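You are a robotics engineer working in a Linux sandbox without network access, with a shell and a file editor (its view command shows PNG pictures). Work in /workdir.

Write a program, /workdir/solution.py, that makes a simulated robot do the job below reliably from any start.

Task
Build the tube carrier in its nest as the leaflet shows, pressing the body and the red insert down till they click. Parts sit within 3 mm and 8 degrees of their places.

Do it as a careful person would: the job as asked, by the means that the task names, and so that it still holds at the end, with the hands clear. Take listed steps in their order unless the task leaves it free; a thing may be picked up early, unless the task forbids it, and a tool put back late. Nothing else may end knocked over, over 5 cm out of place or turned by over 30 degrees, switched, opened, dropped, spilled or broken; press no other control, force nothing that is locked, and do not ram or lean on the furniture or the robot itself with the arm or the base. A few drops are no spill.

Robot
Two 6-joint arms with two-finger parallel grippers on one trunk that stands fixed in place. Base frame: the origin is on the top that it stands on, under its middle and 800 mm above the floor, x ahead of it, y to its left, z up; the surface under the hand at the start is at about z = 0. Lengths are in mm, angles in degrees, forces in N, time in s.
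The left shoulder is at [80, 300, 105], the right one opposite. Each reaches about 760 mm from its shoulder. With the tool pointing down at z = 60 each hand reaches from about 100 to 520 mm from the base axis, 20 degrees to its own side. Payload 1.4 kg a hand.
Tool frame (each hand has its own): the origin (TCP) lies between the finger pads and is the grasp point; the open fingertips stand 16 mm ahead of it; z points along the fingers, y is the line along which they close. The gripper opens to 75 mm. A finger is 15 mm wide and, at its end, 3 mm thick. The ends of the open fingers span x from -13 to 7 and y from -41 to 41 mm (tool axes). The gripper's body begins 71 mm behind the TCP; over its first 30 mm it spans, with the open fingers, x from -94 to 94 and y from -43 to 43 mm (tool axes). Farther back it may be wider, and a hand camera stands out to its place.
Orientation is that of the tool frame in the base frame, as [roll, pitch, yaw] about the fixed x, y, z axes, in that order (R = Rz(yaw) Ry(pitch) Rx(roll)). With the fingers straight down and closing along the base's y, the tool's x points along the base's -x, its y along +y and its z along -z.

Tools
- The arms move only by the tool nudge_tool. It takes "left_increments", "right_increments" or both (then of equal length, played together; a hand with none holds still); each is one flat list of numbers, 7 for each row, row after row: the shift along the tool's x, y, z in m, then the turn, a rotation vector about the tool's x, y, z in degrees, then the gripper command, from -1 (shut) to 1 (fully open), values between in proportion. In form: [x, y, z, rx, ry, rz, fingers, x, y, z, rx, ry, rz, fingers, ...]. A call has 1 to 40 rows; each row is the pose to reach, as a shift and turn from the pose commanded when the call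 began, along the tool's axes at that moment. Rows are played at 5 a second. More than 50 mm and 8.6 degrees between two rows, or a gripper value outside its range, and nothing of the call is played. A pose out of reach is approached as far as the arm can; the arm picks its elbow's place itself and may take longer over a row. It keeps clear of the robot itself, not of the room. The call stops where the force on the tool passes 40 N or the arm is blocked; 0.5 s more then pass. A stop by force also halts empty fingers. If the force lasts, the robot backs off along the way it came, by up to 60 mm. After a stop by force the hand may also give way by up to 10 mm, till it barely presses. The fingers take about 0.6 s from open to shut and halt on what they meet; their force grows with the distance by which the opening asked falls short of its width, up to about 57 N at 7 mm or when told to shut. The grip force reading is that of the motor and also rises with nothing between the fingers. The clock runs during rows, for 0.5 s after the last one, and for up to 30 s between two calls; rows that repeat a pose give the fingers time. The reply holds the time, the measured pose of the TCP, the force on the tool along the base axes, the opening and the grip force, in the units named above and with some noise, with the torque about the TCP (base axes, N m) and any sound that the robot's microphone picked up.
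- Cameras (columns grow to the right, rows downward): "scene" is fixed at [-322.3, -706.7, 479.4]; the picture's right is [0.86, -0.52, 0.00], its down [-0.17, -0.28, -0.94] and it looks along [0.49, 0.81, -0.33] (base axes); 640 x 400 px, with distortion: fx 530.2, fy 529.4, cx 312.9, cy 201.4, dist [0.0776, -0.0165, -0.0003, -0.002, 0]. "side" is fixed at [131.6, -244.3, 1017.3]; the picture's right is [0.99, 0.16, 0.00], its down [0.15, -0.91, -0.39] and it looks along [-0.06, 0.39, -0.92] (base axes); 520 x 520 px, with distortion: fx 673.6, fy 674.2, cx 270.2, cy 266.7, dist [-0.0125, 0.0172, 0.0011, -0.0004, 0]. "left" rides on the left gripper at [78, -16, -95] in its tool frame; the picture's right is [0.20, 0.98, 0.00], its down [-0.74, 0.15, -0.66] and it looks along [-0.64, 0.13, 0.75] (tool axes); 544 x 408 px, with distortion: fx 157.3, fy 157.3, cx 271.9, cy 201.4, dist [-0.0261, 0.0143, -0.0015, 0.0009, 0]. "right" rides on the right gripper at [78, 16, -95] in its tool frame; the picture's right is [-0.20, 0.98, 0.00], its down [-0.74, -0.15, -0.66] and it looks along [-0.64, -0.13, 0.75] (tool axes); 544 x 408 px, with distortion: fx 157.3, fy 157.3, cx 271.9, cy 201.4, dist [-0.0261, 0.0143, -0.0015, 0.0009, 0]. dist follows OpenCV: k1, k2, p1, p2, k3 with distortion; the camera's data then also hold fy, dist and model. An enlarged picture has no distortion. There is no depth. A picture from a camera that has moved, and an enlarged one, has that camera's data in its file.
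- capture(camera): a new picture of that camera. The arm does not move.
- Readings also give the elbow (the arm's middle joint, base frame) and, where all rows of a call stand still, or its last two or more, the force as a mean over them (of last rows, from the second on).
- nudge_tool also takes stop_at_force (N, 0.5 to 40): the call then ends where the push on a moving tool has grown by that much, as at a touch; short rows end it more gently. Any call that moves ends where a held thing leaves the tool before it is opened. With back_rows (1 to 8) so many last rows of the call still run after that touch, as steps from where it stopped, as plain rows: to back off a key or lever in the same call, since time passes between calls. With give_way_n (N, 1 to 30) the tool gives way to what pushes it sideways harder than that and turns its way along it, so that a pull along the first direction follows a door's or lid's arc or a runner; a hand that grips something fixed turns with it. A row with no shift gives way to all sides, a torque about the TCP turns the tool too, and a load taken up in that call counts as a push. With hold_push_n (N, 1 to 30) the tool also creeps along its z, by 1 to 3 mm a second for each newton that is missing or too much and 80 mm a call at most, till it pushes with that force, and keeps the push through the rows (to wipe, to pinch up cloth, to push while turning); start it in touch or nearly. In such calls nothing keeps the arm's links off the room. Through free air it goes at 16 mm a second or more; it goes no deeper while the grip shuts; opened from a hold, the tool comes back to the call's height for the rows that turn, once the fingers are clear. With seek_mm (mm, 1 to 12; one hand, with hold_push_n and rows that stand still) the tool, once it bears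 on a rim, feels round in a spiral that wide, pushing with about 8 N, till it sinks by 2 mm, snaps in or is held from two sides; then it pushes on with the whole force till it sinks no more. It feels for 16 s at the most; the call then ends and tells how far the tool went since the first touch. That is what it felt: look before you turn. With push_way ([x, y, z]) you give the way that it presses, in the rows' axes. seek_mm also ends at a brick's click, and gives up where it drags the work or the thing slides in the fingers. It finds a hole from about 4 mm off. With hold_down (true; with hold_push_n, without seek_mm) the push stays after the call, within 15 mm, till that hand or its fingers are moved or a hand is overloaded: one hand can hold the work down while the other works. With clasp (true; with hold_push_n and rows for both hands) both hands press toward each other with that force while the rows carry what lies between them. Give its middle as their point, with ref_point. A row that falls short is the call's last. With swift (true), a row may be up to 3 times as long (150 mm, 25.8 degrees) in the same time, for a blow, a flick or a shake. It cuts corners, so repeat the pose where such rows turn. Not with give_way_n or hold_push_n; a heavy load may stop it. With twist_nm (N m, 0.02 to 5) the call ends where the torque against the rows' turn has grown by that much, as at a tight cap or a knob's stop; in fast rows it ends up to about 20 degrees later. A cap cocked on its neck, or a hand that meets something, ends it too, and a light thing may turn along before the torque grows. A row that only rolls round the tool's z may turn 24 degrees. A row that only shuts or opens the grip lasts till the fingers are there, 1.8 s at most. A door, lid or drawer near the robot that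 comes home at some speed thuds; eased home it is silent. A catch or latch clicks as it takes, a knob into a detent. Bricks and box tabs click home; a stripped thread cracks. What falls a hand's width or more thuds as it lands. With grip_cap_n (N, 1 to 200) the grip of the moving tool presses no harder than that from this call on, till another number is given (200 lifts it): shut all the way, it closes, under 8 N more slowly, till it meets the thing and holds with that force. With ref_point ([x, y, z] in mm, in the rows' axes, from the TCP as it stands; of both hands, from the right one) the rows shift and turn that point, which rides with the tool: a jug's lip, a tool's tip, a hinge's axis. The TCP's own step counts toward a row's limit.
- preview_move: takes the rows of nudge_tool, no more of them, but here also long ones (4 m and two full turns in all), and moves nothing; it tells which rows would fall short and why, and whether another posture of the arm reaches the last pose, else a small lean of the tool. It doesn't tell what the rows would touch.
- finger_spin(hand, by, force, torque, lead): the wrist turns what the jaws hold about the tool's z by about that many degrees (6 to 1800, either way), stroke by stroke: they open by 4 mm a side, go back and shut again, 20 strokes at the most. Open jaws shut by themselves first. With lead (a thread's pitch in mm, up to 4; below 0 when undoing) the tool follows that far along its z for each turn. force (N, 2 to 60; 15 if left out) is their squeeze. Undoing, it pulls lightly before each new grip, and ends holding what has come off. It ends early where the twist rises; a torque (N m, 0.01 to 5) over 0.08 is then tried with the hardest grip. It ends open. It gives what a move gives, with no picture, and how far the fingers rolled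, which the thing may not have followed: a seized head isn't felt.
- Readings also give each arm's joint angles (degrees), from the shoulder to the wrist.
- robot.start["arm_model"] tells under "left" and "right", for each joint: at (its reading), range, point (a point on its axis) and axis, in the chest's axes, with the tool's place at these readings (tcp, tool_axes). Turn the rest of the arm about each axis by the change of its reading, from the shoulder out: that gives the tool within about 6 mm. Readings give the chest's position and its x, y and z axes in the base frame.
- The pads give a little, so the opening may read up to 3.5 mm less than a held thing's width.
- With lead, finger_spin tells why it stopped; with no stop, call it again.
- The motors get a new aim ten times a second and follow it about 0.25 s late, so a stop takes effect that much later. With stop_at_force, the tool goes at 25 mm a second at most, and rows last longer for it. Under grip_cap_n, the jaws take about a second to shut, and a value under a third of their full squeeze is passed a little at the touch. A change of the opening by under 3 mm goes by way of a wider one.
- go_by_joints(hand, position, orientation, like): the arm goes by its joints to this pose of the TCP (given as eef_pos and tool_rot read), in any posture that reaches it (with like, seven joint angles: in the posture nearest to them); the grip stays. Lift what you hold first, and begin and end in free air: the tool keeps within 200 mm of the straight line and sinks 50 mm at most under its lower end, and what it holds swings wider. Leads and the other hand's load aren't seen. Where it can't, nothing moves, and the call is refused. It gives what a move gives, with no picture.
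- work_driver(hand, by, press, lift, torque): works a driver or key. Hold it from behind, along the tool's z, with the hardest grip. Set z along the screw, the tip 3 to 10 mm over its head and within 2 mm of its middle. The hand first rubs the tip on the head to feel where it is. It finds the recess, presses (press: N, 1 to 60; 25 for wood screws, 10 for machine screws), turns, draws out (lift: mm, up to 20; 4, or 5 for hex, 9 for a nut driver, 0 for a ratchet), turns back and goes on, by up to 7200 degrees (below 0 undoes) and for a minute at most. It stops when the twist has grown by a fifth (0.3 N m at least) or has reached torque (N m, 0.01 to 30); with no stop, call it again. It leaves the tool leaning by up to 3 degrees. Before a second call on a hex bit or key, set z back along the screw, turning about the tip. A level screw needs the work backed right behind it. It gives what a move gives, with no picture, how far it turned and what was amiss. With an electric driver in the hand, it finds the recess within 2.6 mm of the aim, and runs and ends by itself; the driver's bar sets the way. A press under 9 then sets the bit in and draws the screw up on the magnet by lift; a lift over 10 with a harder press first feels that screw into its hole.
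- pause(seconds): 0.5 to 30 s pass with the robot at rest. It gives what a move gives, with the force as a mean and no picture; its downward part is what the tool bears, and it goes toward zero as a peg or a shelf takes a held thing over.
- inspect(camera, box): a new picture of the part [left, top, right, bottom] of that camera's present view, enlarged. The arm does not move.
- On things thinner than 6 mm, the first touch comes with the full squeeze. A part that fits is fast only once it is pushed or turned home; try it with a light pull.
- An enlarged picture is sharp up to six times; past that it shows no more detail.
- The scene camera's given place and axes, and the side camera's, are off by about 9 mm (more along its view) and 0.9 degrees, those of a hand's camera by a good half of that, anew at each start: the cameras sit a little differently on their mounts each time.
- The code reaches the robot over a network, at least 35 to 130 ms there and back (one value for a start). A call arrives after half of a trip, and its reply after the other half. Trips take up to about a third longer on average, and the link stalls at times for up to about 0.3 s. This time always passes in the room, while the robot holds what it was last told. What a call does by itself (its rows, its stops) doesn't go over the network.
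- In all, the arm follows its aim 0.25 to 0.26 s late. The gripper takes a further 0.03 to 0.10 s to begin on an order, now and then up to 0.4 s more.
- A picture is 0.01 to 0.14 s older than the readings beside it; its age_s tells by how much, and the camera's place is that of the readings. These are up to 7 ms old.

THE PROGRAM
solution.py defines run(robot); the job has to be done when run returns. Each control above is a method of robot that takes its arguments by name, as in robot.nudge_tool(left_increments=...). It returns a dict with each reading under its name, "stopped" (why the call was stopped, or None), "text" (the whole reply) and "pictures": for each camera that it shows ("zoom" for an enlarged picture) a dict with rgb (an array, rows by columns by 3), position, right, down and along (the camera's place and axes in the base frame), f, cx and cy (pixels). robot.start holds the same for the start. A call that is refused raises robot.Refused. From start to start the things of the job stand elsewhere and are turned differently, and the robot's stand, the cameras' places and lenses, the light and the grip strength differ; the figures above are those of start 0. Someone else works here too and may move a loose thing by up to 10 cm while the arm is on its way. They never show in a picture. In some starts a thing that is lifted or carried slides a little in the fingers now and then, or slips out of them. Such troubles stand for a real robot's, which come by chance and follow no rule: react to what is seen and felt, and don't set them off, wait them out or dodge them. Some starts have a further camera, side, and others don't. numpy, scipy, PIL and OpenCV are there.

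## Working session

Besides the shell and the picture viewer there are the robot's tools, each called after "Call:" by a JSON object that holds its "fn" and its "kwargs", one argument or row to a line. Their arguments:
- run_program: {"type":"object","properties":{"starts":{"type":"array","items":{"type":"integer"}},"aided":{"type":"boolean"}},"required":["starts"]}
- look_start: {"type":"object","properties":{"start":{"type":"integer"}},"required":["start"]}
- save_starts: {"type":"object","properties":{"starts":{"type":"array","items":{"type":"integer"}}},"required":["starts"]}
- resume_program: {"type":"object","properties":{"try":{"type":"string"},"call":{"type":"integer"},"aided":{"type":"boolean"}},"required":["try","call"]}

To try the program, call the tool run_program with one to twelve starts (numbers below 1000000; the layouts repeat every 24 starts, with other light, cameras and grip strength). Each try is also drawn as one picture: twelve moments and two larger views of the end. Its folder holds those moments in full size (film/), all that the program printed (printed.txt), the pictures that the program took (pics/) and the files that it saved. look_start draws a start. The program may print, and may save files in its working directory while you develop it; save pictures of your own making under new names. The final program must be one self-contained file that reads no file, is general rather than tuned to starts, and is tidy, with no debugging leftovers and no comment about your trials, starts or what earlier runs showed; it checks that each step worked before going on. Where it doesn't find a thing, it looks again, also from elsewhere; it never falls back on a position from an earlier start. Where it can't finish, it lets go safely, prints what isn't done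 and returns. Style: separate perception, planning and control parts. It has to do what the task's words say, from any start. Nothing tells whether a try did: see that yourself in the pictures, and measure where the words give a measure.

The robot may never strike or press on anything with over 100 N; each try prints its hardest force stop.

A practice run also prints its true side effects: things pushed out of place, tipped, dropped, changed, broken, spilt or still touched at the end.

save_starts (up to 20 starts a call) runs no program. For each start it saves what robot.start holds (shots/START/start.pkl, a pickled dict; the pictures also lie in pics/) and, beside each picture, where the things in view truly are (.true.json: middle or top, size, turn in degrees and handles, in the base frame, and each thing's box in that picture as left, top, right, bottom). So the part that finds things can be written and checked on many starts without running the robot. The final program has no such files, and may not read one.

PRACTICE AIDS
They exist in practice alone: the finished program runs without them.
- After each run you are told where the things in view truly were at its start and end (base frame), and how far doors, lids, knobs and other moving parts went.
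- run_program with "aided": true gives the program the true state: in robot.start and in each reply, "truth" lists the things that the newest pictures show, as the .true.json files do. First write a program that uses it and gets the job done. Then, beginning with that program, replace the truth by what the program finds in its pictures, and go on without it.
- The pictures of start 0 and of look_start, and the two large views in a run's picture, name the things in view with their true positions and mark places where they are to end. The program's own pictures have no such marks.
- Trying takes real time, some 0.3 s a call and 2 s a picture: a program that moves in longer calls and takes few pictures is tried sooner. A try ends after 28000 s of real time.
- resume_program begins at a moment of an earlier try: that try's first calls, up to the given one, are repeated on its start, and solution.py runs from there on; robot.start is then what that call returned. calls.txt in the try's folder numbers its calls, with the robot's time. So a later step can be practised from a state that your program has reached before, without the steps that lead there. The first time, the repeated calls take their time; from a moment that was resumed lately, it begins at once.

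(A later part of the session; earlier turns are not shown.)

```bash
cd /workdir && ls && wc -l src/*.py && cat src/a_base.py src/b_shapes.py src/c_fit.py
```

```text
__pycache__
dev
pics
runs
shots
solution.py
src
start0
   96 src/a_base.py
  115 src/b_shapes.py
  216 src/c_fit.py
  110 src/d_detect.py
  179 src/e_eye.py
   45 src/f_kin.py
  186 src/g_plan.py
  109 src/h_arm.py
  235 src/i_job.py
 1291 total
"""Builds the tube carrier in its nest: foot, brass ring, blue capsule, body, red insert.

The arm's readings are only good to some millimetres and degrees, so every fine move is steered by the hand
camera: the outlines of the fingers and of the turned parts are fitted to enlarged pictures, and the hand is
moved by the difference that it sees. Lengths are in mm, angles in degrees, forces in N.
"""
from dataclasses import dataclass, replace
from functools import cached_property

import cv2
import numpy as np
from numpy.lib.stride_tricks import sliding_window_view
from scipy.ndimage import gaussian_filter1d, maximum_filter
from scipy.spatial import KDTree
from scipy.spatial.transform import Rotation


# ======================================================================================================
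# Geometry
# ======================================================================================================

X, Y, Z = np.eye(3)


def unit(v):
    return v / np.maximum(np.linalg.norm(v, axis=-1, keepdims=True), 1e-12)


def turn(axis, angle):
    return Rotation.from_rotvec(np.asarray(axis, float) * angle, degrees=True).as_matrix()


def rotation_vector(matrix):
    return Rotation.from_matrix(matrix).as_rotvec(degrees=True)


def angle_between(a, b):
    return float(np.degrees(np.arccos(np.clip(unit(a) @ unit(b), -1, 1))))


def lean(start, end):
    """The shortest rotation that takes one direction to another."""
    return turn(unit(np.cross(start, end)), angle_between(start, end))


def wrap(angle):
    return (angle + 180) % 360 - 180


def level_distance(a, b):
    return float(np.hypot(a[0] - b[0], a[1] - b[1]))


def polar(radius, azimuth, z=0.0):
    return np.array([radius * np.cos(np.radians(azimuth)), radius * np.sin(np.radians(azimuth)), z])


class Pose:
    """A place p and axes R (as columns)."""

    def __init__(self, p=(0, 0, 0), R=None):
        self.p = np.array(p, float)
        self.R = np.eye(3) if R is None else Rotation.from_matrix(R).as_matrix()

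    @property
    def axis(self):
        return self.R[:, 2]

    def __matmul__(self, other):
        return Pose(self.outer(other.p), self.R @ other.R)

    def inverse(self):
        return Pose(-self.p @ self.R, self.R.T)

    def outer(self, points):
        return np.asarray(points, float) @ self.R.T + self.p

    def inner(self, points):
        return (np.asarray(points, float) - self.p) @ self.R

    def shifted(self, shift):
        return Pose(self.p + shift, self.R)

    def toward(self, other, share):
        twist = rotation_vector(other.R @ self.R.T)
        return Pose(self.p + share * (other.p - self.p), turn(twist, share) @ self.R)

    def gap(self, other):
        """Distance and angle to another pose."""
        return np.linalg.norm(other.p - self.p), np.linalg.norm(rotation_vector(other.R @ self.R.T))


class Failure(Exception):
    """A step that cannot be completed."""


# ======================================================================================================
# Shapes of the parts and of the fingers
# ======================================================================================================

class Turned:
    """A solid of revolution. Its section is a list of (radius, height over its underside), anticlockwise."""

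    def __init__(self, name, section):
        self.name, self.section = name, np.array(section, float)
        self.radius, self.height = self.section.max(axis=0)

    def contains(self, points):
        squares, z = points[..., 0] ** 2 + points[..., 1] ** 2, points[..., 2]
        close = (squares < self.radius ** 2) & (z > 0) & (z < self.height)
        r, z, inside = np.sqrt(squares[close]), z[close], False
        for (r0, z0), (r1, z1) in zip(self.section, np.roll(self.section, -1, axis=0)):
            if z0 != z1:
                inside ^= ((z0 > z) != (z1 > z)) & (r < r0 + (z - z0) * (r1 - r0) / (z1 - z0) - 1e-3)
        close[close] = inside
        return close

    def edges(self, eye):
        """Points and tangents of its rims, and of its flanks' silhouettes as seen from the eye."""
        points, tangents = [], []
        eye_radius, eye_azimuth = np.hypot(eye[0], eye[1]), np.degrees(np.arctan2(eye[1], eye[0]))
        for (r, z), (r_next, z_next) in zip(self.section, np.roll(self.section, -1, axis=0)):
            if r == 0:
                continue
            angles = np.linspace(0, 2 * np.pi, int(30 + 4 * r), endpoint=False)
            radial = np.column_stack([np.cos(angles), np.sin(angles), 0 * angles])
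            points.append(r * radial + z * Z)
            tangents.append(np.cross(Z, radial))
            if r_next == r < eye_radius and z_next > z + 3:
                heights = np.arange(z + 0.5, z_next - 0.4, 0.8)[:, None]
                for side in (-1, 1):
                    points.append(polar(r, eye_azimuth + side * np.degrees(np.arccos(r / eye_radius))) + heights * Z)
                    tangents.append(np.tile(Z, (len(heights), 1)))
        return np.concatenate(points), np.concatenate(tangents)


class Fingers:
    """Both fingers in the tool frame, at a given opening."""
    TIP = 16.0
    STROKES = (((7, 3.3, 13), (7, 7.04, -8), 20), ((7, 11.03, -20), (7, 16.04, -32), 10),
               ((6.7, 1.3, 15.7), (6.7, 2.0, 15.7), 4), ((5, 0.16, 15.5), (-3, 0.16, 15.5), 8),
               ((-5.47, 0.16, 14), (-17.9, 0.16, 0), 16))

    def __init__(self, opening):
        self.half = opening / 2

    @staticmethod
    def section(back):
        """A finger's least x and its thickness, so far behind its tip."""
        return np.maximum(-4.5 - np.maximum(0.9 * back, 1.5 * back - 28), -94), 3.3 + np.maximum(0.18 * back, 0.42 * back - 6)

    def contains(self, points):
        x, depth, back = points[..., 0], np.abs(points[..., 1]) - self.half, self.TIP - points[..., 2]
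        least_x, thickness = self.section(back)
        return (back > -0.4) & (depth > -0.2) & (depth < thickness) & (x < 7.5) & (x > least_x)

    def surface(self, side):
        """Points over both faces of one finger."""
        points = []
        for back in (0, 6, 13, 21, 30, 40, 51, 63, 75, 87):
            least_x, thickness = self.section(back)
            for x in np.linspace(least_x, 7, 3 + back // 15):
                points += [(x, side * (self.half + depth), self.TIP - back) for depth in (0, min(thickness, 28))]
        return np.array(points)

    def edges(self, eye):
        points, tangents = [], []
        for side in (-1, 1):
            for start, end, count in self.STROKES:
                stroke = (np.linspace(start, end, count) + self.half * Y) * (1, side, 1)
                points.append(stroke)
                tangents.append(np.tile(unit(stroke[-1] - stroke[0]), (count, 1)))
        return np.concatenate(points), np.concatenate(tangents)


SHAPES = {shape.name: shape for shape in (
    Turned('trunk', [(0, 0), (50, 0), (50, 45), (0, 45)]),
    Turned('nest', [(20.15, 0), (26.55, 0), (26.55, 5.6), (20.15, 6)]),
    Turned('foot', [(0, 0), (17, 0), (18.45, 1.6), (18.45, 5), (16.5, 5), (16.5, 9.5), (18.5, 9.5), (18.5, 12.2),
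                    (16.5, 12.2), (16.5, 14.7), (18.5, 14.7), (18.5, 17), (13.45, 17), (12.45, 9), (0, 9)]),
    Turned('ring', [(6.7, 0), (11, 0), (11.85, 0.8), (11.85, 11.1), (11, 12), (7.5, 12)]),
    Turned('capsule', [(0, 0), (5.05, 0), (5.9, 0.9), (5.9, 11.1), (5.05, 12), (0, 12)]),
    Turned('body', [(0, 0), (16.2, 0), (16.2, 27.5), (14.65, 29), (10.8, 29), (9.8, 8.5), (0, 8.5)]),
    Turned('insert', [(6.9, 0), (8.2, 0), (9.2, 1), (9.2, 20), (13.2, 20), (13.2, 27.4), (12.6, 28), (10.25, 28), (6.9, 23)]))}
NEST_PLATE = 6.0
ORDER = ('foot', 'ring', 'capsule', 'body', 'insert')


@dataclass(frozen=True)
class Fit:
    """How a part goes in. Heights count from the nest's plate."""
    host: str           # what it goes into or onto
    seat: float         # the height of its underside at the end
    mouth: float        # the height at which its underside has to be in line
    rim: float          # the height at which the fingertips would meet the host
    play: float         # how far it can sit off the host's axis
    grip_depth: float   # how far down its side the fingers reach
    catch: float = 0    # how far over its seat it rests on its catch

    @property
    def clicks(self):
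        return self.catch > 0


FITS = {'foot': Fit('nest', 0, 6, 6, 1.7, 8.5),
        'ring': Fit('foot', 9, 17, 17, 1.4, 6),
        'capsule': Fit('ring', 9, 21, 21, 0.8, 6),
        'body': Fit('foot', 17, 21, 17, 0.3, 14, catch=4),
        'insert': Fit('body', 26, 46, 46, 0.3, 5.5, catch=1.5)}


# ======================================================================================================
# Perception: fitting outlines to pictures
# ======================================================================================================

class View:
    """A picture without distortion, and the pose of its camera (axes: right, down, along)."""

    def __init__(self, picture, pose):
        self.pose = pose
        self.focal = picture['f']
        self.centre = np.array([picture['cx'], picture['cy']])
        rgb = picture['rgb']
        self.size = np.array(rgb.shape[1::-1])
        self.clear = np.ones(rgb.shape[:2], np.uint8)
        if picture.get('dist') is not None:
            ideal = camera_matrix({**picture, 'fy': self.focal})
            maps = cv2.initUndistortRectifyMap(camera_matrix(picture), np.array(picture['dist'], float), None, ideal,
                                               rgb.shape[1::-1], cv2.CV_32FC1)
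            rgb = cv2.remap(rgb, *maps, cv2.INTER_CUBIC, borderMode=cv2.BORDER_REPLICATE)
            self.clear = self.shows(np.dstack(maps)).astype(np.uint8)
        self.rgb = rgb.astype(np.float32)

    @cached_property
    def coarse_edges(self):
        """The edge field at half the picture's size."""
        return np.array(edge_field(cv2.pyrDown(self.rgb), 0.8, 0.024))

    def project(self, points):
        local = self.pose.inner(points)
        return local[..., :2] / np.maximum(local[..., 2:], 1) * self.focal + self.centre

    def slopes(self, points):
        """How each point's pixel moves with the point (n x 2 x 3)."""
        local = self.pose.inner(points)
        rows = self.pose.R.T
        return self.focal * (rows[:2] - (local[:, :2] / local[:, 2:])[:, :, None] * rows[2]) / local[:, 2, None, None]

    def normals(self, points, tangents):
        return unit(np.einsum('nij,nj->ni', self.slopes(points), tangents))[:, ::-1] * (1, -1)

    def cover(self, points):
        """Notes that the hull of these points hides what lies behind it."""
        cv2.fillConvexPoly(self.clear, cv2.convexHull(self.project(points).astype(np.int32)), 0)

    def shows(self, pixels):
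        inside = np.all((pixels > 3) & (pixels < self.size - 4), axis=-1)
        column, row = np.moveaxis(np.clip(pixels, 0, self.size - 1).astype(int), -1, 0)
        return inside & (self.clear[row, column] > 0)

    def colours(self, pixels):
        pixels = pixels.astype(np.float32)
        return cv2.remap(self.rgb, pixels[..., 0], pixels[..., 1], cv2.INTER_LINEAR, borderMode=cv2.BORDER_REPLICATE)


def camera_matrix(picture):
    return np.array([[picture['f'], 0, picture['cx']], [0, picture.get('fy', picture['f']), picture['cy']], [0, 0, 1]])


@dataclass
class Solid:
    """A shape at a pose. The slack is how far it may be from there, along its own axes (mm) and in lean (degrees)."""
    shape: object
    pose: Pose
    slack: tuple = (10, 10, 10)
    lean_slack: float = 5.0
    support: float = 0.0

    def outline(self, view, others=()):
        """Points and tangents of the edges that neither itself nor the other solids hide."""
        points, tangents = self.shape.edges(self.pose.inner(view.pose.p))
        points, tangents = self.pose.outer(points), tangents @ self.pose.R.T
        if isinstance(self.shape, Turned):
            steps = np.r_[np.geomspace(0.4, 8, 14), np.arange(9.5, 110, 1.5)].astype(np.float32)
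            for solid in (self, *others):
                starts = solid.pose.inner(points).T.astype(np.float32)
                ways = (unit(view.pose.p - points) @ solid.pose.R).T.astype(np.float32)
                rays = starts[..., None] + ways[..., None] * steps[:40 if solid is self else None]
                seen = ~solid.shape.contains(np.moveaxis(rays, 0, -1)).any(axis=1)
                points, tangents = points[seen], tangents[seen]
        return points, tangents


def moved(solids, motion):
    return [replace(solid, pose=motion @ solid.pose) for solid in solids]


def support(solids):
    return np.mean([solid.support for solid in solids])


def edge_field(rgb, blur, faint=0.012):
    """Edge directions as doubled-angle vectors, of length near 1 at clear edges and near 0 elsewhere."""
    smooth = cv2.GaussianBlur(np.log(rgb + 20), (0, 0), blur)
    gx, gy = cv2.Sobel(smooth, cv2.CV_32F, 1, 0) / 8, cv2.Sobel(smooth, cv2.CV_32F, 0, 1) / 8
    xx, yy, xy = (gx * gx).sum(axis=2), (gy * gy).sum(axis=2), (gx * gy).sum(axis=2)
    strength = xx + yy + faint ** 2
    return (xx - yy) / strength, 2 * xy / strength


def distinctness(pixels, width):
    """Weights that are low where several edges of an outline crowd together within a width in pixels."""
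    pairs = KDTree(pixels).query_pairs(3 * width, output_type='ndarray')
    nearness = np.exp(-0.5 * ((pixels[pairs[:, 0]] - pixels[pairs[:, 1]]) ** 2).sum(axis=1) / width ** 2)
    crowd = 1 + np.bincount(pairs.ravel(), np.repeat(nearness, 2), len(pixels))
    return np.minimum(1, (2 / crowd) ** 2)


def match_outline(windows, pixels, normals, weights):
    """How well an outline agrees with the edge field, for all shifts within the field's windows."""
    u, v = np.round(pixels).astype(int).T
    inside = (u >= 0) & (u < windows.shape[2]) & (v >= 0) & (v < windows.shape[1])
    nx, ny = normals.T
    shares = (np.array([nx * nx - ny * ny, 2 * nx * ny]) * weights / weights.sum())[:, inside]
    return np.tensordot(shares.astype(np.float32), windows[:, v[inside], u[inside]])


def search(view, solids, across, along, others=()):
    """Moves the solids together to where their outline fits best, within so many mm across and along the view."""
    outlines = [solid.outline(view, [s for s in (*solids, *others) if s is not solid]) for solid in solids]
    points, tangents = (np.concatenate(part) for part in zip(*outlines))
    if len(points) < 20:
        return solids
    middle = points.mean(axis=0)
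    ray, depth = unit(middle - view.pose.p), view.pose.inner(middle)[2]
    weights = distinctness(view.project(points), view.focal / depth)
    keep = slice(None, None, 1 + len(points) // 300)
    points, tangents, weights = points[keep], tangents[keep], weights[keep]
    span = int(np.ceil(across * view.focal / depth / 2))
    windows = sliding_window_view(np.pad(view.coarse_edges, ((0,), (2 * span,), (2 * span,))), (2 * span + 1,) * 2, axis=(1, 2))
    best, best_shift = -np.inf, None
    for offset in np.linspace(-along, along, 1 + 2 * int(np.ceil(along / depth / 0.025))):
        tried = points + offset * ray
        score = match_outline(windows, view.project(tried) / 2 + span, view.normals(tried, tangents), weights)
        row, column = np.unravel_index(score.argmax(), score.shape)
        if score.max() > best:
            step = 2 * view.pose.inner(middle + offset * ray)[2] / view.focal
            best, best_shift = score.max(), offset * ray + view.pose.R @ (column - span, row - span, 0) * step
    return moved(solids, Pose(best_shift))


def find_edges(view, pixels, normals, reach):
    """For each pixel: the offset along its normal to the likeliest edge near it, and how clear that edge is (0..1)."""
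    steps = np.arange(-reach - 3, reach + 3.01, 0.5)
    across = pixels[:, None] + steps[:, None] * normals[:, None]
    along = normals[:, None, ::-1] * (1, -1)
    profile = sum(view.colours(across + side * along) for side in (-1.5, 0, 1.5)) / 3
    slope = 2 * np.linalg.norm(gaussian_filter1d(profile, 1.4, axis=1, order=1), axis=2)
    before, here, after = slope[:, :-2], slope[:, 1:-1], slope[:, 2:]
    peak = (here > before) & (here >= after)
    offset = steps[1:-1] + np.where(peak, 0.25 * (after - before) / np.maximum(2 * here - after - before, 1e-6), 0)
    clarity = here ** 2 / (here ** 2 + 25)
    merit = np.where(peak, clarity * np.exp(-2 * (offset / reach) ** 2), 0)
    pick = np.arange(len(pixels)), merit.argmax(axis=1)
    return offset[pick], np.where((merit[pick] > 0.05) & view.shows(pixels), clarity[pick], 0)


def skew(v):
    return np.cross(np.eye(3), v)


def refine(view, solids, others=(), anchor=None):
    """Fits the solids' poses to the edges in the picture. Each is tied by its slack to the one before it, and the
    first to the anchor or to where it is. Their support is the share of their visible outline that lies on an edge."""
    fitted = [replace(solid, support=0.0) for solid in solids]
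    ties = [anchor or solids[0].pose] + [a.pose.inverse() @ b.pose for a, b in zip(solids, solids[1:])]
    outlines = []
    for round_, reach in enumerate((6, 5, 4, 3, 3, 2, 2, 2)):
        if round_ % 4 == 0:
            outlines = []
            for solid in fitted:
                points, tangents = solid.outline(view, [s for s in (*fitted, *others) if s is not solid])
                weights = distinctness(view.project(points), view.focal / view.pose.inner(solid.pose.p)[2])
                outlines.append((solid.pose.inner(points), tangents @ solid.pose.R, weights))
        rows, misses = [], []
        for i, (solid, (points, tangents, weights)) in enumerate(zip(fitted, outlines)):
            own = slice(6 * i, 6 * i + 6)
            if len(points):
                points = solid.pose.outer(points)
                normals = view.normals(points, tangents @ solid.pose.R.T)
                offsets, clarity = find_edges(view, view.project(points), normals, reach)
                pull = np.einsum('ni,nij->nj', normals, view.slopes(points))
                weight = np.sqrt(clarity * weights) / (1 + (offsets / (0.3 * reach)) ** 2)
                row = np.zeros((len(points), 6 * len(solids)))
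                row[:, own] = np.hstack([pull, np.radians(np.cross(points - solid.pose.p, pull))])
                rows.append(row * weight[:, None])
                misses.append(offsets * weight)
                solid.support = float(np.average(clarity * (np.abs(offsets) < 1), weights=weights))
            home = fitted[i - 1].pose @ ties[i] if i else ties[0]
            row = np.zeros((6, 6 * len(solids)))
            row[:, own] = np.eye(6)
            if i:
                row[:, 6 * i - 6:6 * i] = -np.eye(6)
                row[:3, 6 * i - 3:6 * i] = np.radians(skew(home.p - fitted[i - 1].pose.p))
            scale = np.kron(np.eye(2), home.R.T) / np.r_[solid.slack, [solid.lean_slack] * 3][:, None]
            rows.append(scale @ row)
            misses.append(scale @ np.r_[home.p - solid.pose.p, rotation_vector(home.R @ solid.pose.R.T)])
        step = np.linalg.lstsq(np.vstack(rows), np.concatenate(misses), rcond=None)[0].reshape(-1, 6)
        for solid, move in zip(fitted, step):
            solid.pose = Pose(solid.pose.p + move[:3], turn(move[3:], 1) @ solid.pose.R)
    return fitted


def best_fit(view, solids, across, along, others=()):
    """Finds solids that belong together, fits them anew from several depths and leans, and keeps the best fit."""
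    first = refine(view, search(view, solids, across, along, others), others)
    if not 0.3 < support(first) < 0.85:
        return first
    found = moved(solids, first[0].pose @ solids[0].pose.inverse())
    top = found[-1].pose.outer(found[-1].shape.height * Z)
    starts = [moved(found, Pose(depth * unit(top - view.pose.p))) for depth in (-3, -1.5, 1.5, 3)]
    for azimuth in (0, 90, 180, 270):
        leaning = Pose(top, turn(polar(1, azimuth), min(3, solids[0].lean_slack))) @ Pose(-top)
        starts.append(search(view, moved(found, leaning), 2, 8, others))
    return max([first] + [refine(view, start, others) for start in starts], key=support)
```

```bash
cd /workdir && cat src/d_detect.py src/e_eye.py
```

```text
# ======================================================================================================
# Perception: finding things on the table
# ======================================================================================================

TABLE_CORNER, TABLE_SIZE = np.array([-130, -270]), (620, 940)
TOP_RIMS = {'nest': (20.15, 26.55), 'foot': (13.4, 18.5), 'ring': (7.2, 11.7), 'capsule': (5.7,), 'body': (11, 16),
            'insert': (7, 10.5, 13.3)}
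TINTS = {'ring': (0.6, 0.2, -0.8), 'capsule': (-0.7, 0, 0.7), 'insert': (0.8, -0.5, -0.3)}


def plan_view(view, height, slant):
    """The picture laid on a level plane at 1 mm a pixel, and where that is seen with no more than a given slant."""
    x, y = np.meshgrid(*(np.arange(n, dtype=np.float32) + start for n, start in zip(TABLE_SIZE, TABLE_CORNER)))
    pixels = view.project(np.dstack([x, y, np.full_like(x, height)]))
    steep = np.hypot(x - view.pose.p[0], y - view.pose.p[1]) < slant * (view.pose.p[2] - height)
    return view.colours(pixels), view.shows(pixels) & steep


def annulus(radius, width, size):
    """A soft ring of unit weight, and the doubled angle of its normal."""
    y, x = np.mgrid[-size:size + 1, -size:size + 1]
    ring = np.exp(-0.5 * ((np.hypot(x, y) - radius) / width) ** 2)
    return (ring / ring.sum()).astype(np.float32), (2 * np.arctan2(y, x)).astype(np.float32)


@dataclass
class Hint:
    """A place in a wide picture that looks like the top of an upright thing."""
    name: str
    score: float
    base: np.ndarray

    @property
    def top(self):
        return self.base + SHAPES[self.name].height * Z


def hints_of(view, name):
    """Where the rims and the colour of a thing's top face show in a wide picture."""
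    shape, base = SHAPES[name], NEST_PLATE * (name == 'nest')
    rgb, seen = plan_view(view, base + shape.height, slant=1.6)
    left, top, width, height = cv2.boundingRect(seen.astype(np.uint8))
    rgb, seen = rgb[top:top + height, left:left + width], seen[top:top + height, left:left + width]
    cos2, sin2 = edge_field(rgb, 0.8, 0.02)
    size, score = int(1.5 * shape.radius) + 8, 0
    for scale in (0.9, 0.95, 1, 1.05, 1.1):
        rings = [annulus(scale * radius, 0.8, size) for radius in TOP_RIMS[name]]
        ring, angle = sum(ring for ring, _ in rings) / len(rings), rings[0][1]
        score = np.maximum(score, cv2.filter2D(cos2, -1, ring * np.cos(angle)) + cv2.filter2D(sin2, -1, ring * np.sin(angle)))
    if name in TINTS:
        tint = (np.log(rgb + 20) @ TINTS[name]).astype(np.float32)
        contrast = annulus(0.7 * shape.radius, 1.5, size)[0] - annulus(shape.radius + 7, 1.5, size)[0]
        score = 0.6 * score + np.clip(cv2.filter2D(tint, -1, contrast), -0.3, 0.4)
    rows, columns = np.nonzero(seen & (score > 0.5) & (score == maximum_filter(score, 21)))
    return [Hint(name, float(score[row, column]), np.r_[TABLE_CORNER + (left + column, top + row), base])
            for row, column in zip(rows, columns)]


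def sightings(view):
    """The round things in a wide picture: for each, the hints at what it may be, the best one first."""
    groups = []
    for hint in sorted((hint for name in TOP_RIMS for hint in hints_of(view, name)), key=lambda hint: -hint.score):
        for group in groups:
            apart = np.linalg.norm(np.cross(hint.top - group[0].top, unit(hint.top - view.pose.p)))
            if apart < 0.8 * SHAPES[group[0].name].radius:
                group.append(hint)
                break
        else:
            groups.append([hint])
    return groups


@dataclass
class Leaflet:
    """The leaning leaflet, as an obstacle: the frame's y runs along its lower edge and x points behind it."""
    frame: Pose
    span: tuple
    WIDTH, HEIGHT, SLOPE = 420, 270, 0.505

    def distance(self, points):
        x, y, z = np.moveaxis(self.frame.inner(points), -1, 0)
        outside = np.stack([(self.SLOPE * z - x) / np.hypot(1, self.SLOPE), self.span[0] - y, y - self.span[1], z - self.HEIGHT])
        return np.linalg.norm(np.maximum(outside, 0), axis=0) + np.minimum(outside.max(axis=0), 0)

    def agrees_with(self, other, point):
        apart = self.frame.inner(point)[0] - other.frame.inner(point)[0]
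        return abs(apart) < 45 and self.frame.gap(other.frame)[1] < 10


def find_leaflet(view, level=0.0):
    """The leaflet by its lower edge: the nearest long straight line across the table. What is hidden counts to it."""
    rgb, seen = plan_view(view, level, slant=2.4)
    field = np.dstack([*edge_field(rgb, 1.2, 0.015), seen]).astype(np.float32)
    offsets, steps = np.arange(190, 480), np.arange(-520, 420, 4)
    window, lines = Leaflet.WIDTH // 4, []
    for yaw in np.arange(-32, 32, 0.5):
        frame = Pose((0, 300, 0), turn(Z, yaw))
        warp = np.column_stack([4 * frame.R[:2, 1], frame.R[:2, 0], frame.outer((offsets[0], steps[0], 0))[:2] - TABLE_CORNER])
        cos2, sin2, seen = cv2.split(cv2.warpAffine(field, warp, (len(steps), len(offsets)), flags=cv2.INTER_LINEAR | cv2.WARP_INVERSE_MAP))
        sums = np.cumsum(seen * (np.maximum(cos2 * np.cos(np.radians(2 * yaw)) + sin2 * np.sin(np.radians(2 * yaw)), 0) - 0.3), axis=1)
        sums = sums[:, window:] - sums[:, :-window]
        lines += [(sums[i].max(), yaw, offsets[i], sums[i]) for i in np.nonzero(sums.max(axis=1) > 10)[0]]
    if not lines:
        return None
    best, yaw, _, _ = max(lines, key=lambda line: line[0])
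    score, _, offset, row = min((line for line in lines if line[1] == yaw and line[0] > 0.6 * best), key=lambda line: line[2])
    starts = steps[:-window][row > score - 2]
    return Leaflet(Pose((0, 300, level), turn(Z, yaw)) @ Pose(offset * X), (starts.min(), starts.max() + Leaflet.WIDTH))


# ======================================================================================================
# Perception: a hand's camera, and what it has seen of the table
# ======================================================================================================

class Eye:
    """Takes pictures with one hand's camera and places them by that hand's read pose."""
    PALM = [(x, y, z) for x in (-94, 7) for y in (-45, 45) for z in (-62, -101)]

    def __init__(self, robot, arm):
        self.robot, self.arm = robot, arm
        self.lens = robot.start['pictures'][arm.side]
        given = Pose(self.lens['position'], np.transpose([self.lens[key] for key in ('right', 'down', 'along')]))
        self.nominal = self.mount = arm.pose.inverse() @ given
        self.trust = 0.0

    @property
    def pose(self):
        return self.arm.pose @ self.mount

    def fingers(self):
        return Solid(Fingers(self.arm.opening), self.arm.pose, (10, 10, 10), 0.3)

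    def wide(self):
        side = self.arm.side
        view = View(self.robot.capture(camera=side)['pictures'][side], self.pose)
        fingers = Fingers(self.arm.opening)
        for block in (fingers.surface(-1), fingers.surface(1), self.PALM):
            view.cover(self.arm.pose.outer(block))
        return view

    def zoom(self, solids, margin):
        """An enlarged picture of the solids, with so many mm around them."""
        points = np.concatenate([s.pose.outer(s.shape.edges(s.pose.inner(self.pose.p))[0]) for s in solids])
        local = self.pose.inner(points)
        pixels = cv2.projectPoints(local, np.zeros(3), np.zeros(3), camera_matrix(self.lens), np.array(self.lens['dist'], float))[0][:, 0]
        size = np.array(self.lens['rgb'].shape[1::-1])
        low, high = np.clip(pixels.min(axis=0), 0, size), np.clip(pixels.max(axis=0), 0, size)
        share = np.clip(((high - low + 2 * margin * self.lens['f'] / local[:, 2].mean()) / size).max(), 1 / 6, 0.9)
        corner = np.clip((low + high - share * size) / 2, 0, (1 - share) * size)
        box = [int(round(value)) for value in (*corner, *(corner + share * size))]
        return View(self.robot.inspect(camera=self.arm.side, box=box)['pictures']['zoom'], self.pose)

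    def calibrate(self):
        """Finds where the camera truly sits, from the fingers' outline. It keeps the clearest of its tries."""
        if self.trust > 0.88:
            return
        view = self.zoom([self.fingers()], 16)
        view.pose = self.arm.pose @ self.nominal
        fingers = refine(view, search(view, [self.fingers()], 18, 18))[0]
        if fingers.support > max(self.trust, 0.6):
            self.trust, self.mount = fingers.support, fingers.pose.inverse() @ view.pose

    def identify(self, hints):
        """The thing that an enlarged picture shows at a sighting, or None."""
        guesses = [Solid(SHAPES[hint.name], Pose(hint.base), (8, 8, 8), 4) for hint in hints]
        view = self.zoom(guesses, 12)
        likeliest = max((refine(view, search(view, [guess], 7, 22)) for guess in guesses), key=support)
        solid = best_fit(view, likeliest, 3, 8)[0]
        standing = abs(solid.pose.p[2]) < 25 and angle_between(solid.pose.axis, Z) < 12
        return solid if solid.support > 0.6 and standing else None

    def look(self, solids, doubt):
        """Fits solids that are within so many mm of where they are thought to be, and the part in the fingers."""
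        view = self.zoom(solids + self.arm.load(), doubt + 4)
        if self.arm.held:
            self.arm.held = self.fit_held(view, solids)
        return solids and best_fit(view, solids, doubt, max(doubt, 6), [self.fingers(), *self.arm.load()])

    def fit_held(self, view, others):
        """The part in the fingers (tool frame). It is taken to have slid straight out unless more is plain to see."""
        known, others = self.arm.load()[0], [self.fingers(), *others]
        slid = replace(known, slack=(0.15, 0.15, 3), lean_slack=0.7)
        best = refine(view, search(view, [slid], 4, 0, others), others, anchor=known.pose)[0]
        if best.support < known.support - 0.05:
            free = best_fit(view, [replace(known, slack=(2, 2, 3), lean_slack=3)], 8, 4, others)[0]
            best = free if free.support > best.support + 0.06 else best
        return replace(best, pose=self.arm.pose.inverse() @ best.pose)


class Bench:
    """What is known of the table: the nest with what is built in it, the loose parts and the obstacles."""
    NEAR = 125

    def __init__(self):
        self.seen = {}
        self.built = {}
        self.leaflet = None
        self.trunk = Solid(SHAPES['trunk'], Pose(), (10, 10, 4), 1)
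        self.clutter = []

    def seat(self, name):
        """Where a part's underside is or belongs: on its host's axis, at its height over the nest's plate."""
        offset = self.built.get(name, self.built.get(FITS[name].host, (0, 0)))
        return self.seen['nest'].pose @ Pose((*offset, FITS[name].seat))

    def stack(self):
        """The nest and those parts in it that can be seen."""
        hidden = ('ring', 'capsule') if 'body' in self.built else ()
        return [replace(self.seen['nest'], slack=(5, 5, 5), lean_slack=2)] + [
            Solid(SHAPES[name], self.seat(name), (FITS[name].play, FITS[name].play, 0.05), 0.05)
            for name in self.built if name not in hidden]

    def measure_stack(self, eye, doubt):
        """Fits the stack to a new picture. Gives the fitted solids by name, or None if it isn't there."""
        stack = eye.look(self.stack(), doubt)
        if support(stack) < 0.42:
            return None
        self.seen['nest'] = stack[0]
        for part in stack[1:]:
            fit = FITS[part.shape.name]
            host = np.array(self.built.get(fit.host, (0, 0)))
            offset = stack[0].pose.inner(part.pose.p)[:2] - host
            self.built[part.shape.name] = host + unit(offset) * min(np.linalg.norm(offset), fit.play)
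        return {solid.shape.name: solid for solid in stack}

    def check_seat(self, eye, name):
        """Whether the part that was put in last is seen to sit in its place."""
        stack, fit = self.measure_stack(eye, 6), FITS[name]
        return bool(stack) and stack[name].support > 0.5 and (
            np.linalg.norm(stack[fit.host].pose.inner(stack[name].pose.p)[:2]) < fit.play + 1.2)

    def measure_part(self, eye, name, doubt):
        """Fits a loose part to a new picture. Gives its pose; if it isn't there, forgets it and gives None."""
        part = self.seen.pop(name)
        part = eye.look([replace(part, slack=(5, 5, 5), lean_slack=0.15 * part.shape.radius)], doubt)[0]
        if part.support < 0.5:
            return None
        self.seen[name] = part
        return part.pose

    def is_vacant(self, point):
        """Whether a loose part could stand there."""
        in_nest = self.built and level_distance(point, self.seen['nest'].pose.p) < 35
        return level_distance(point, self.trunk.pose.p) > 40 and not in_nest and (
            self.leaflet is None or self.leaflet.distance(point) > 0)

    def note(self, solid):
        if solid.shape.name not in self.built and not (self.built and solid.shape.name == 'nest'):
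            self.seen[solid.shape.name] = solid

    def look_for(self, eye, wanted, view):
        """Looks closely at all that may be one of the wanted things in a wide picture."""
        for hints in sightings(view):
            likely = [hint for hint in hints if hint.name in wanted and hint.name not in self.seen and hint.score > hints[0].score - 0.15]
            known = any(level_distance(solid.pose.p, hints[0].base) < 15 for solid in self.seen.values())
            if likely and not known and self.is_vacant(likely[0].base) and (solid := eye.identify(hints)):
                self.note(solid)

    def refresh(self, eye, name):
        """Measures a loose part and all that stands near it anew, since the readings err differently from pose to pose."""
        view, place = eye.wide(), self.seen[name].pose.p

        def near(point):
            return level_distance(point, place) < self.NEAR and view.shows(view.project(point))

        if not self.measure_part(eye, name, 25):
            return
        place = self.seen[name].pose.p
        if self.built and near(self.seen['nest'].pose.p):
            self.measure_stack(eye, 25)
        if near(self.trunk.pose.p + 40 * unit(place - self.trunk.pose.p)):
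            trunk = Solid(SHAPES['trunk'], Pose(place[2] * Z, self.seen[name].pose.R), (10, 10, 3), 0.5)
            trunk = refine(view, search(view, [trunk], 30, 10, [eye.fingers()]), [eye.fingers()])[0]
            self.trunk = trunk if trunk.support > 0.5 else self.trunk
        self.clutter = []
        for hints in reversed(sightings(view)):
            point = hints[0].base
            if near(point) and hints[0].score > 0.6 and self.is_vacant(point) and level_distance(point, place) > 20:
                solid = eye.identify(hints)
                if solid and solid.shape.name != name:
                    self.note(solid)
                elif hints[0].score > 0.8:
                    self.clutter.append(Solid(SHAPES[hints[0].name], Pose(point)))
        if self.leaflet and self.leaflet.distance(place) < self.NEAR:
            leaflet = find_leaflet(view, place[2])
            if leaflet and leaflet.agrees_with(self.leaflet, place):
                self.leaflet = Leaflet(leaflet.frame, self.leaflet.span)
```

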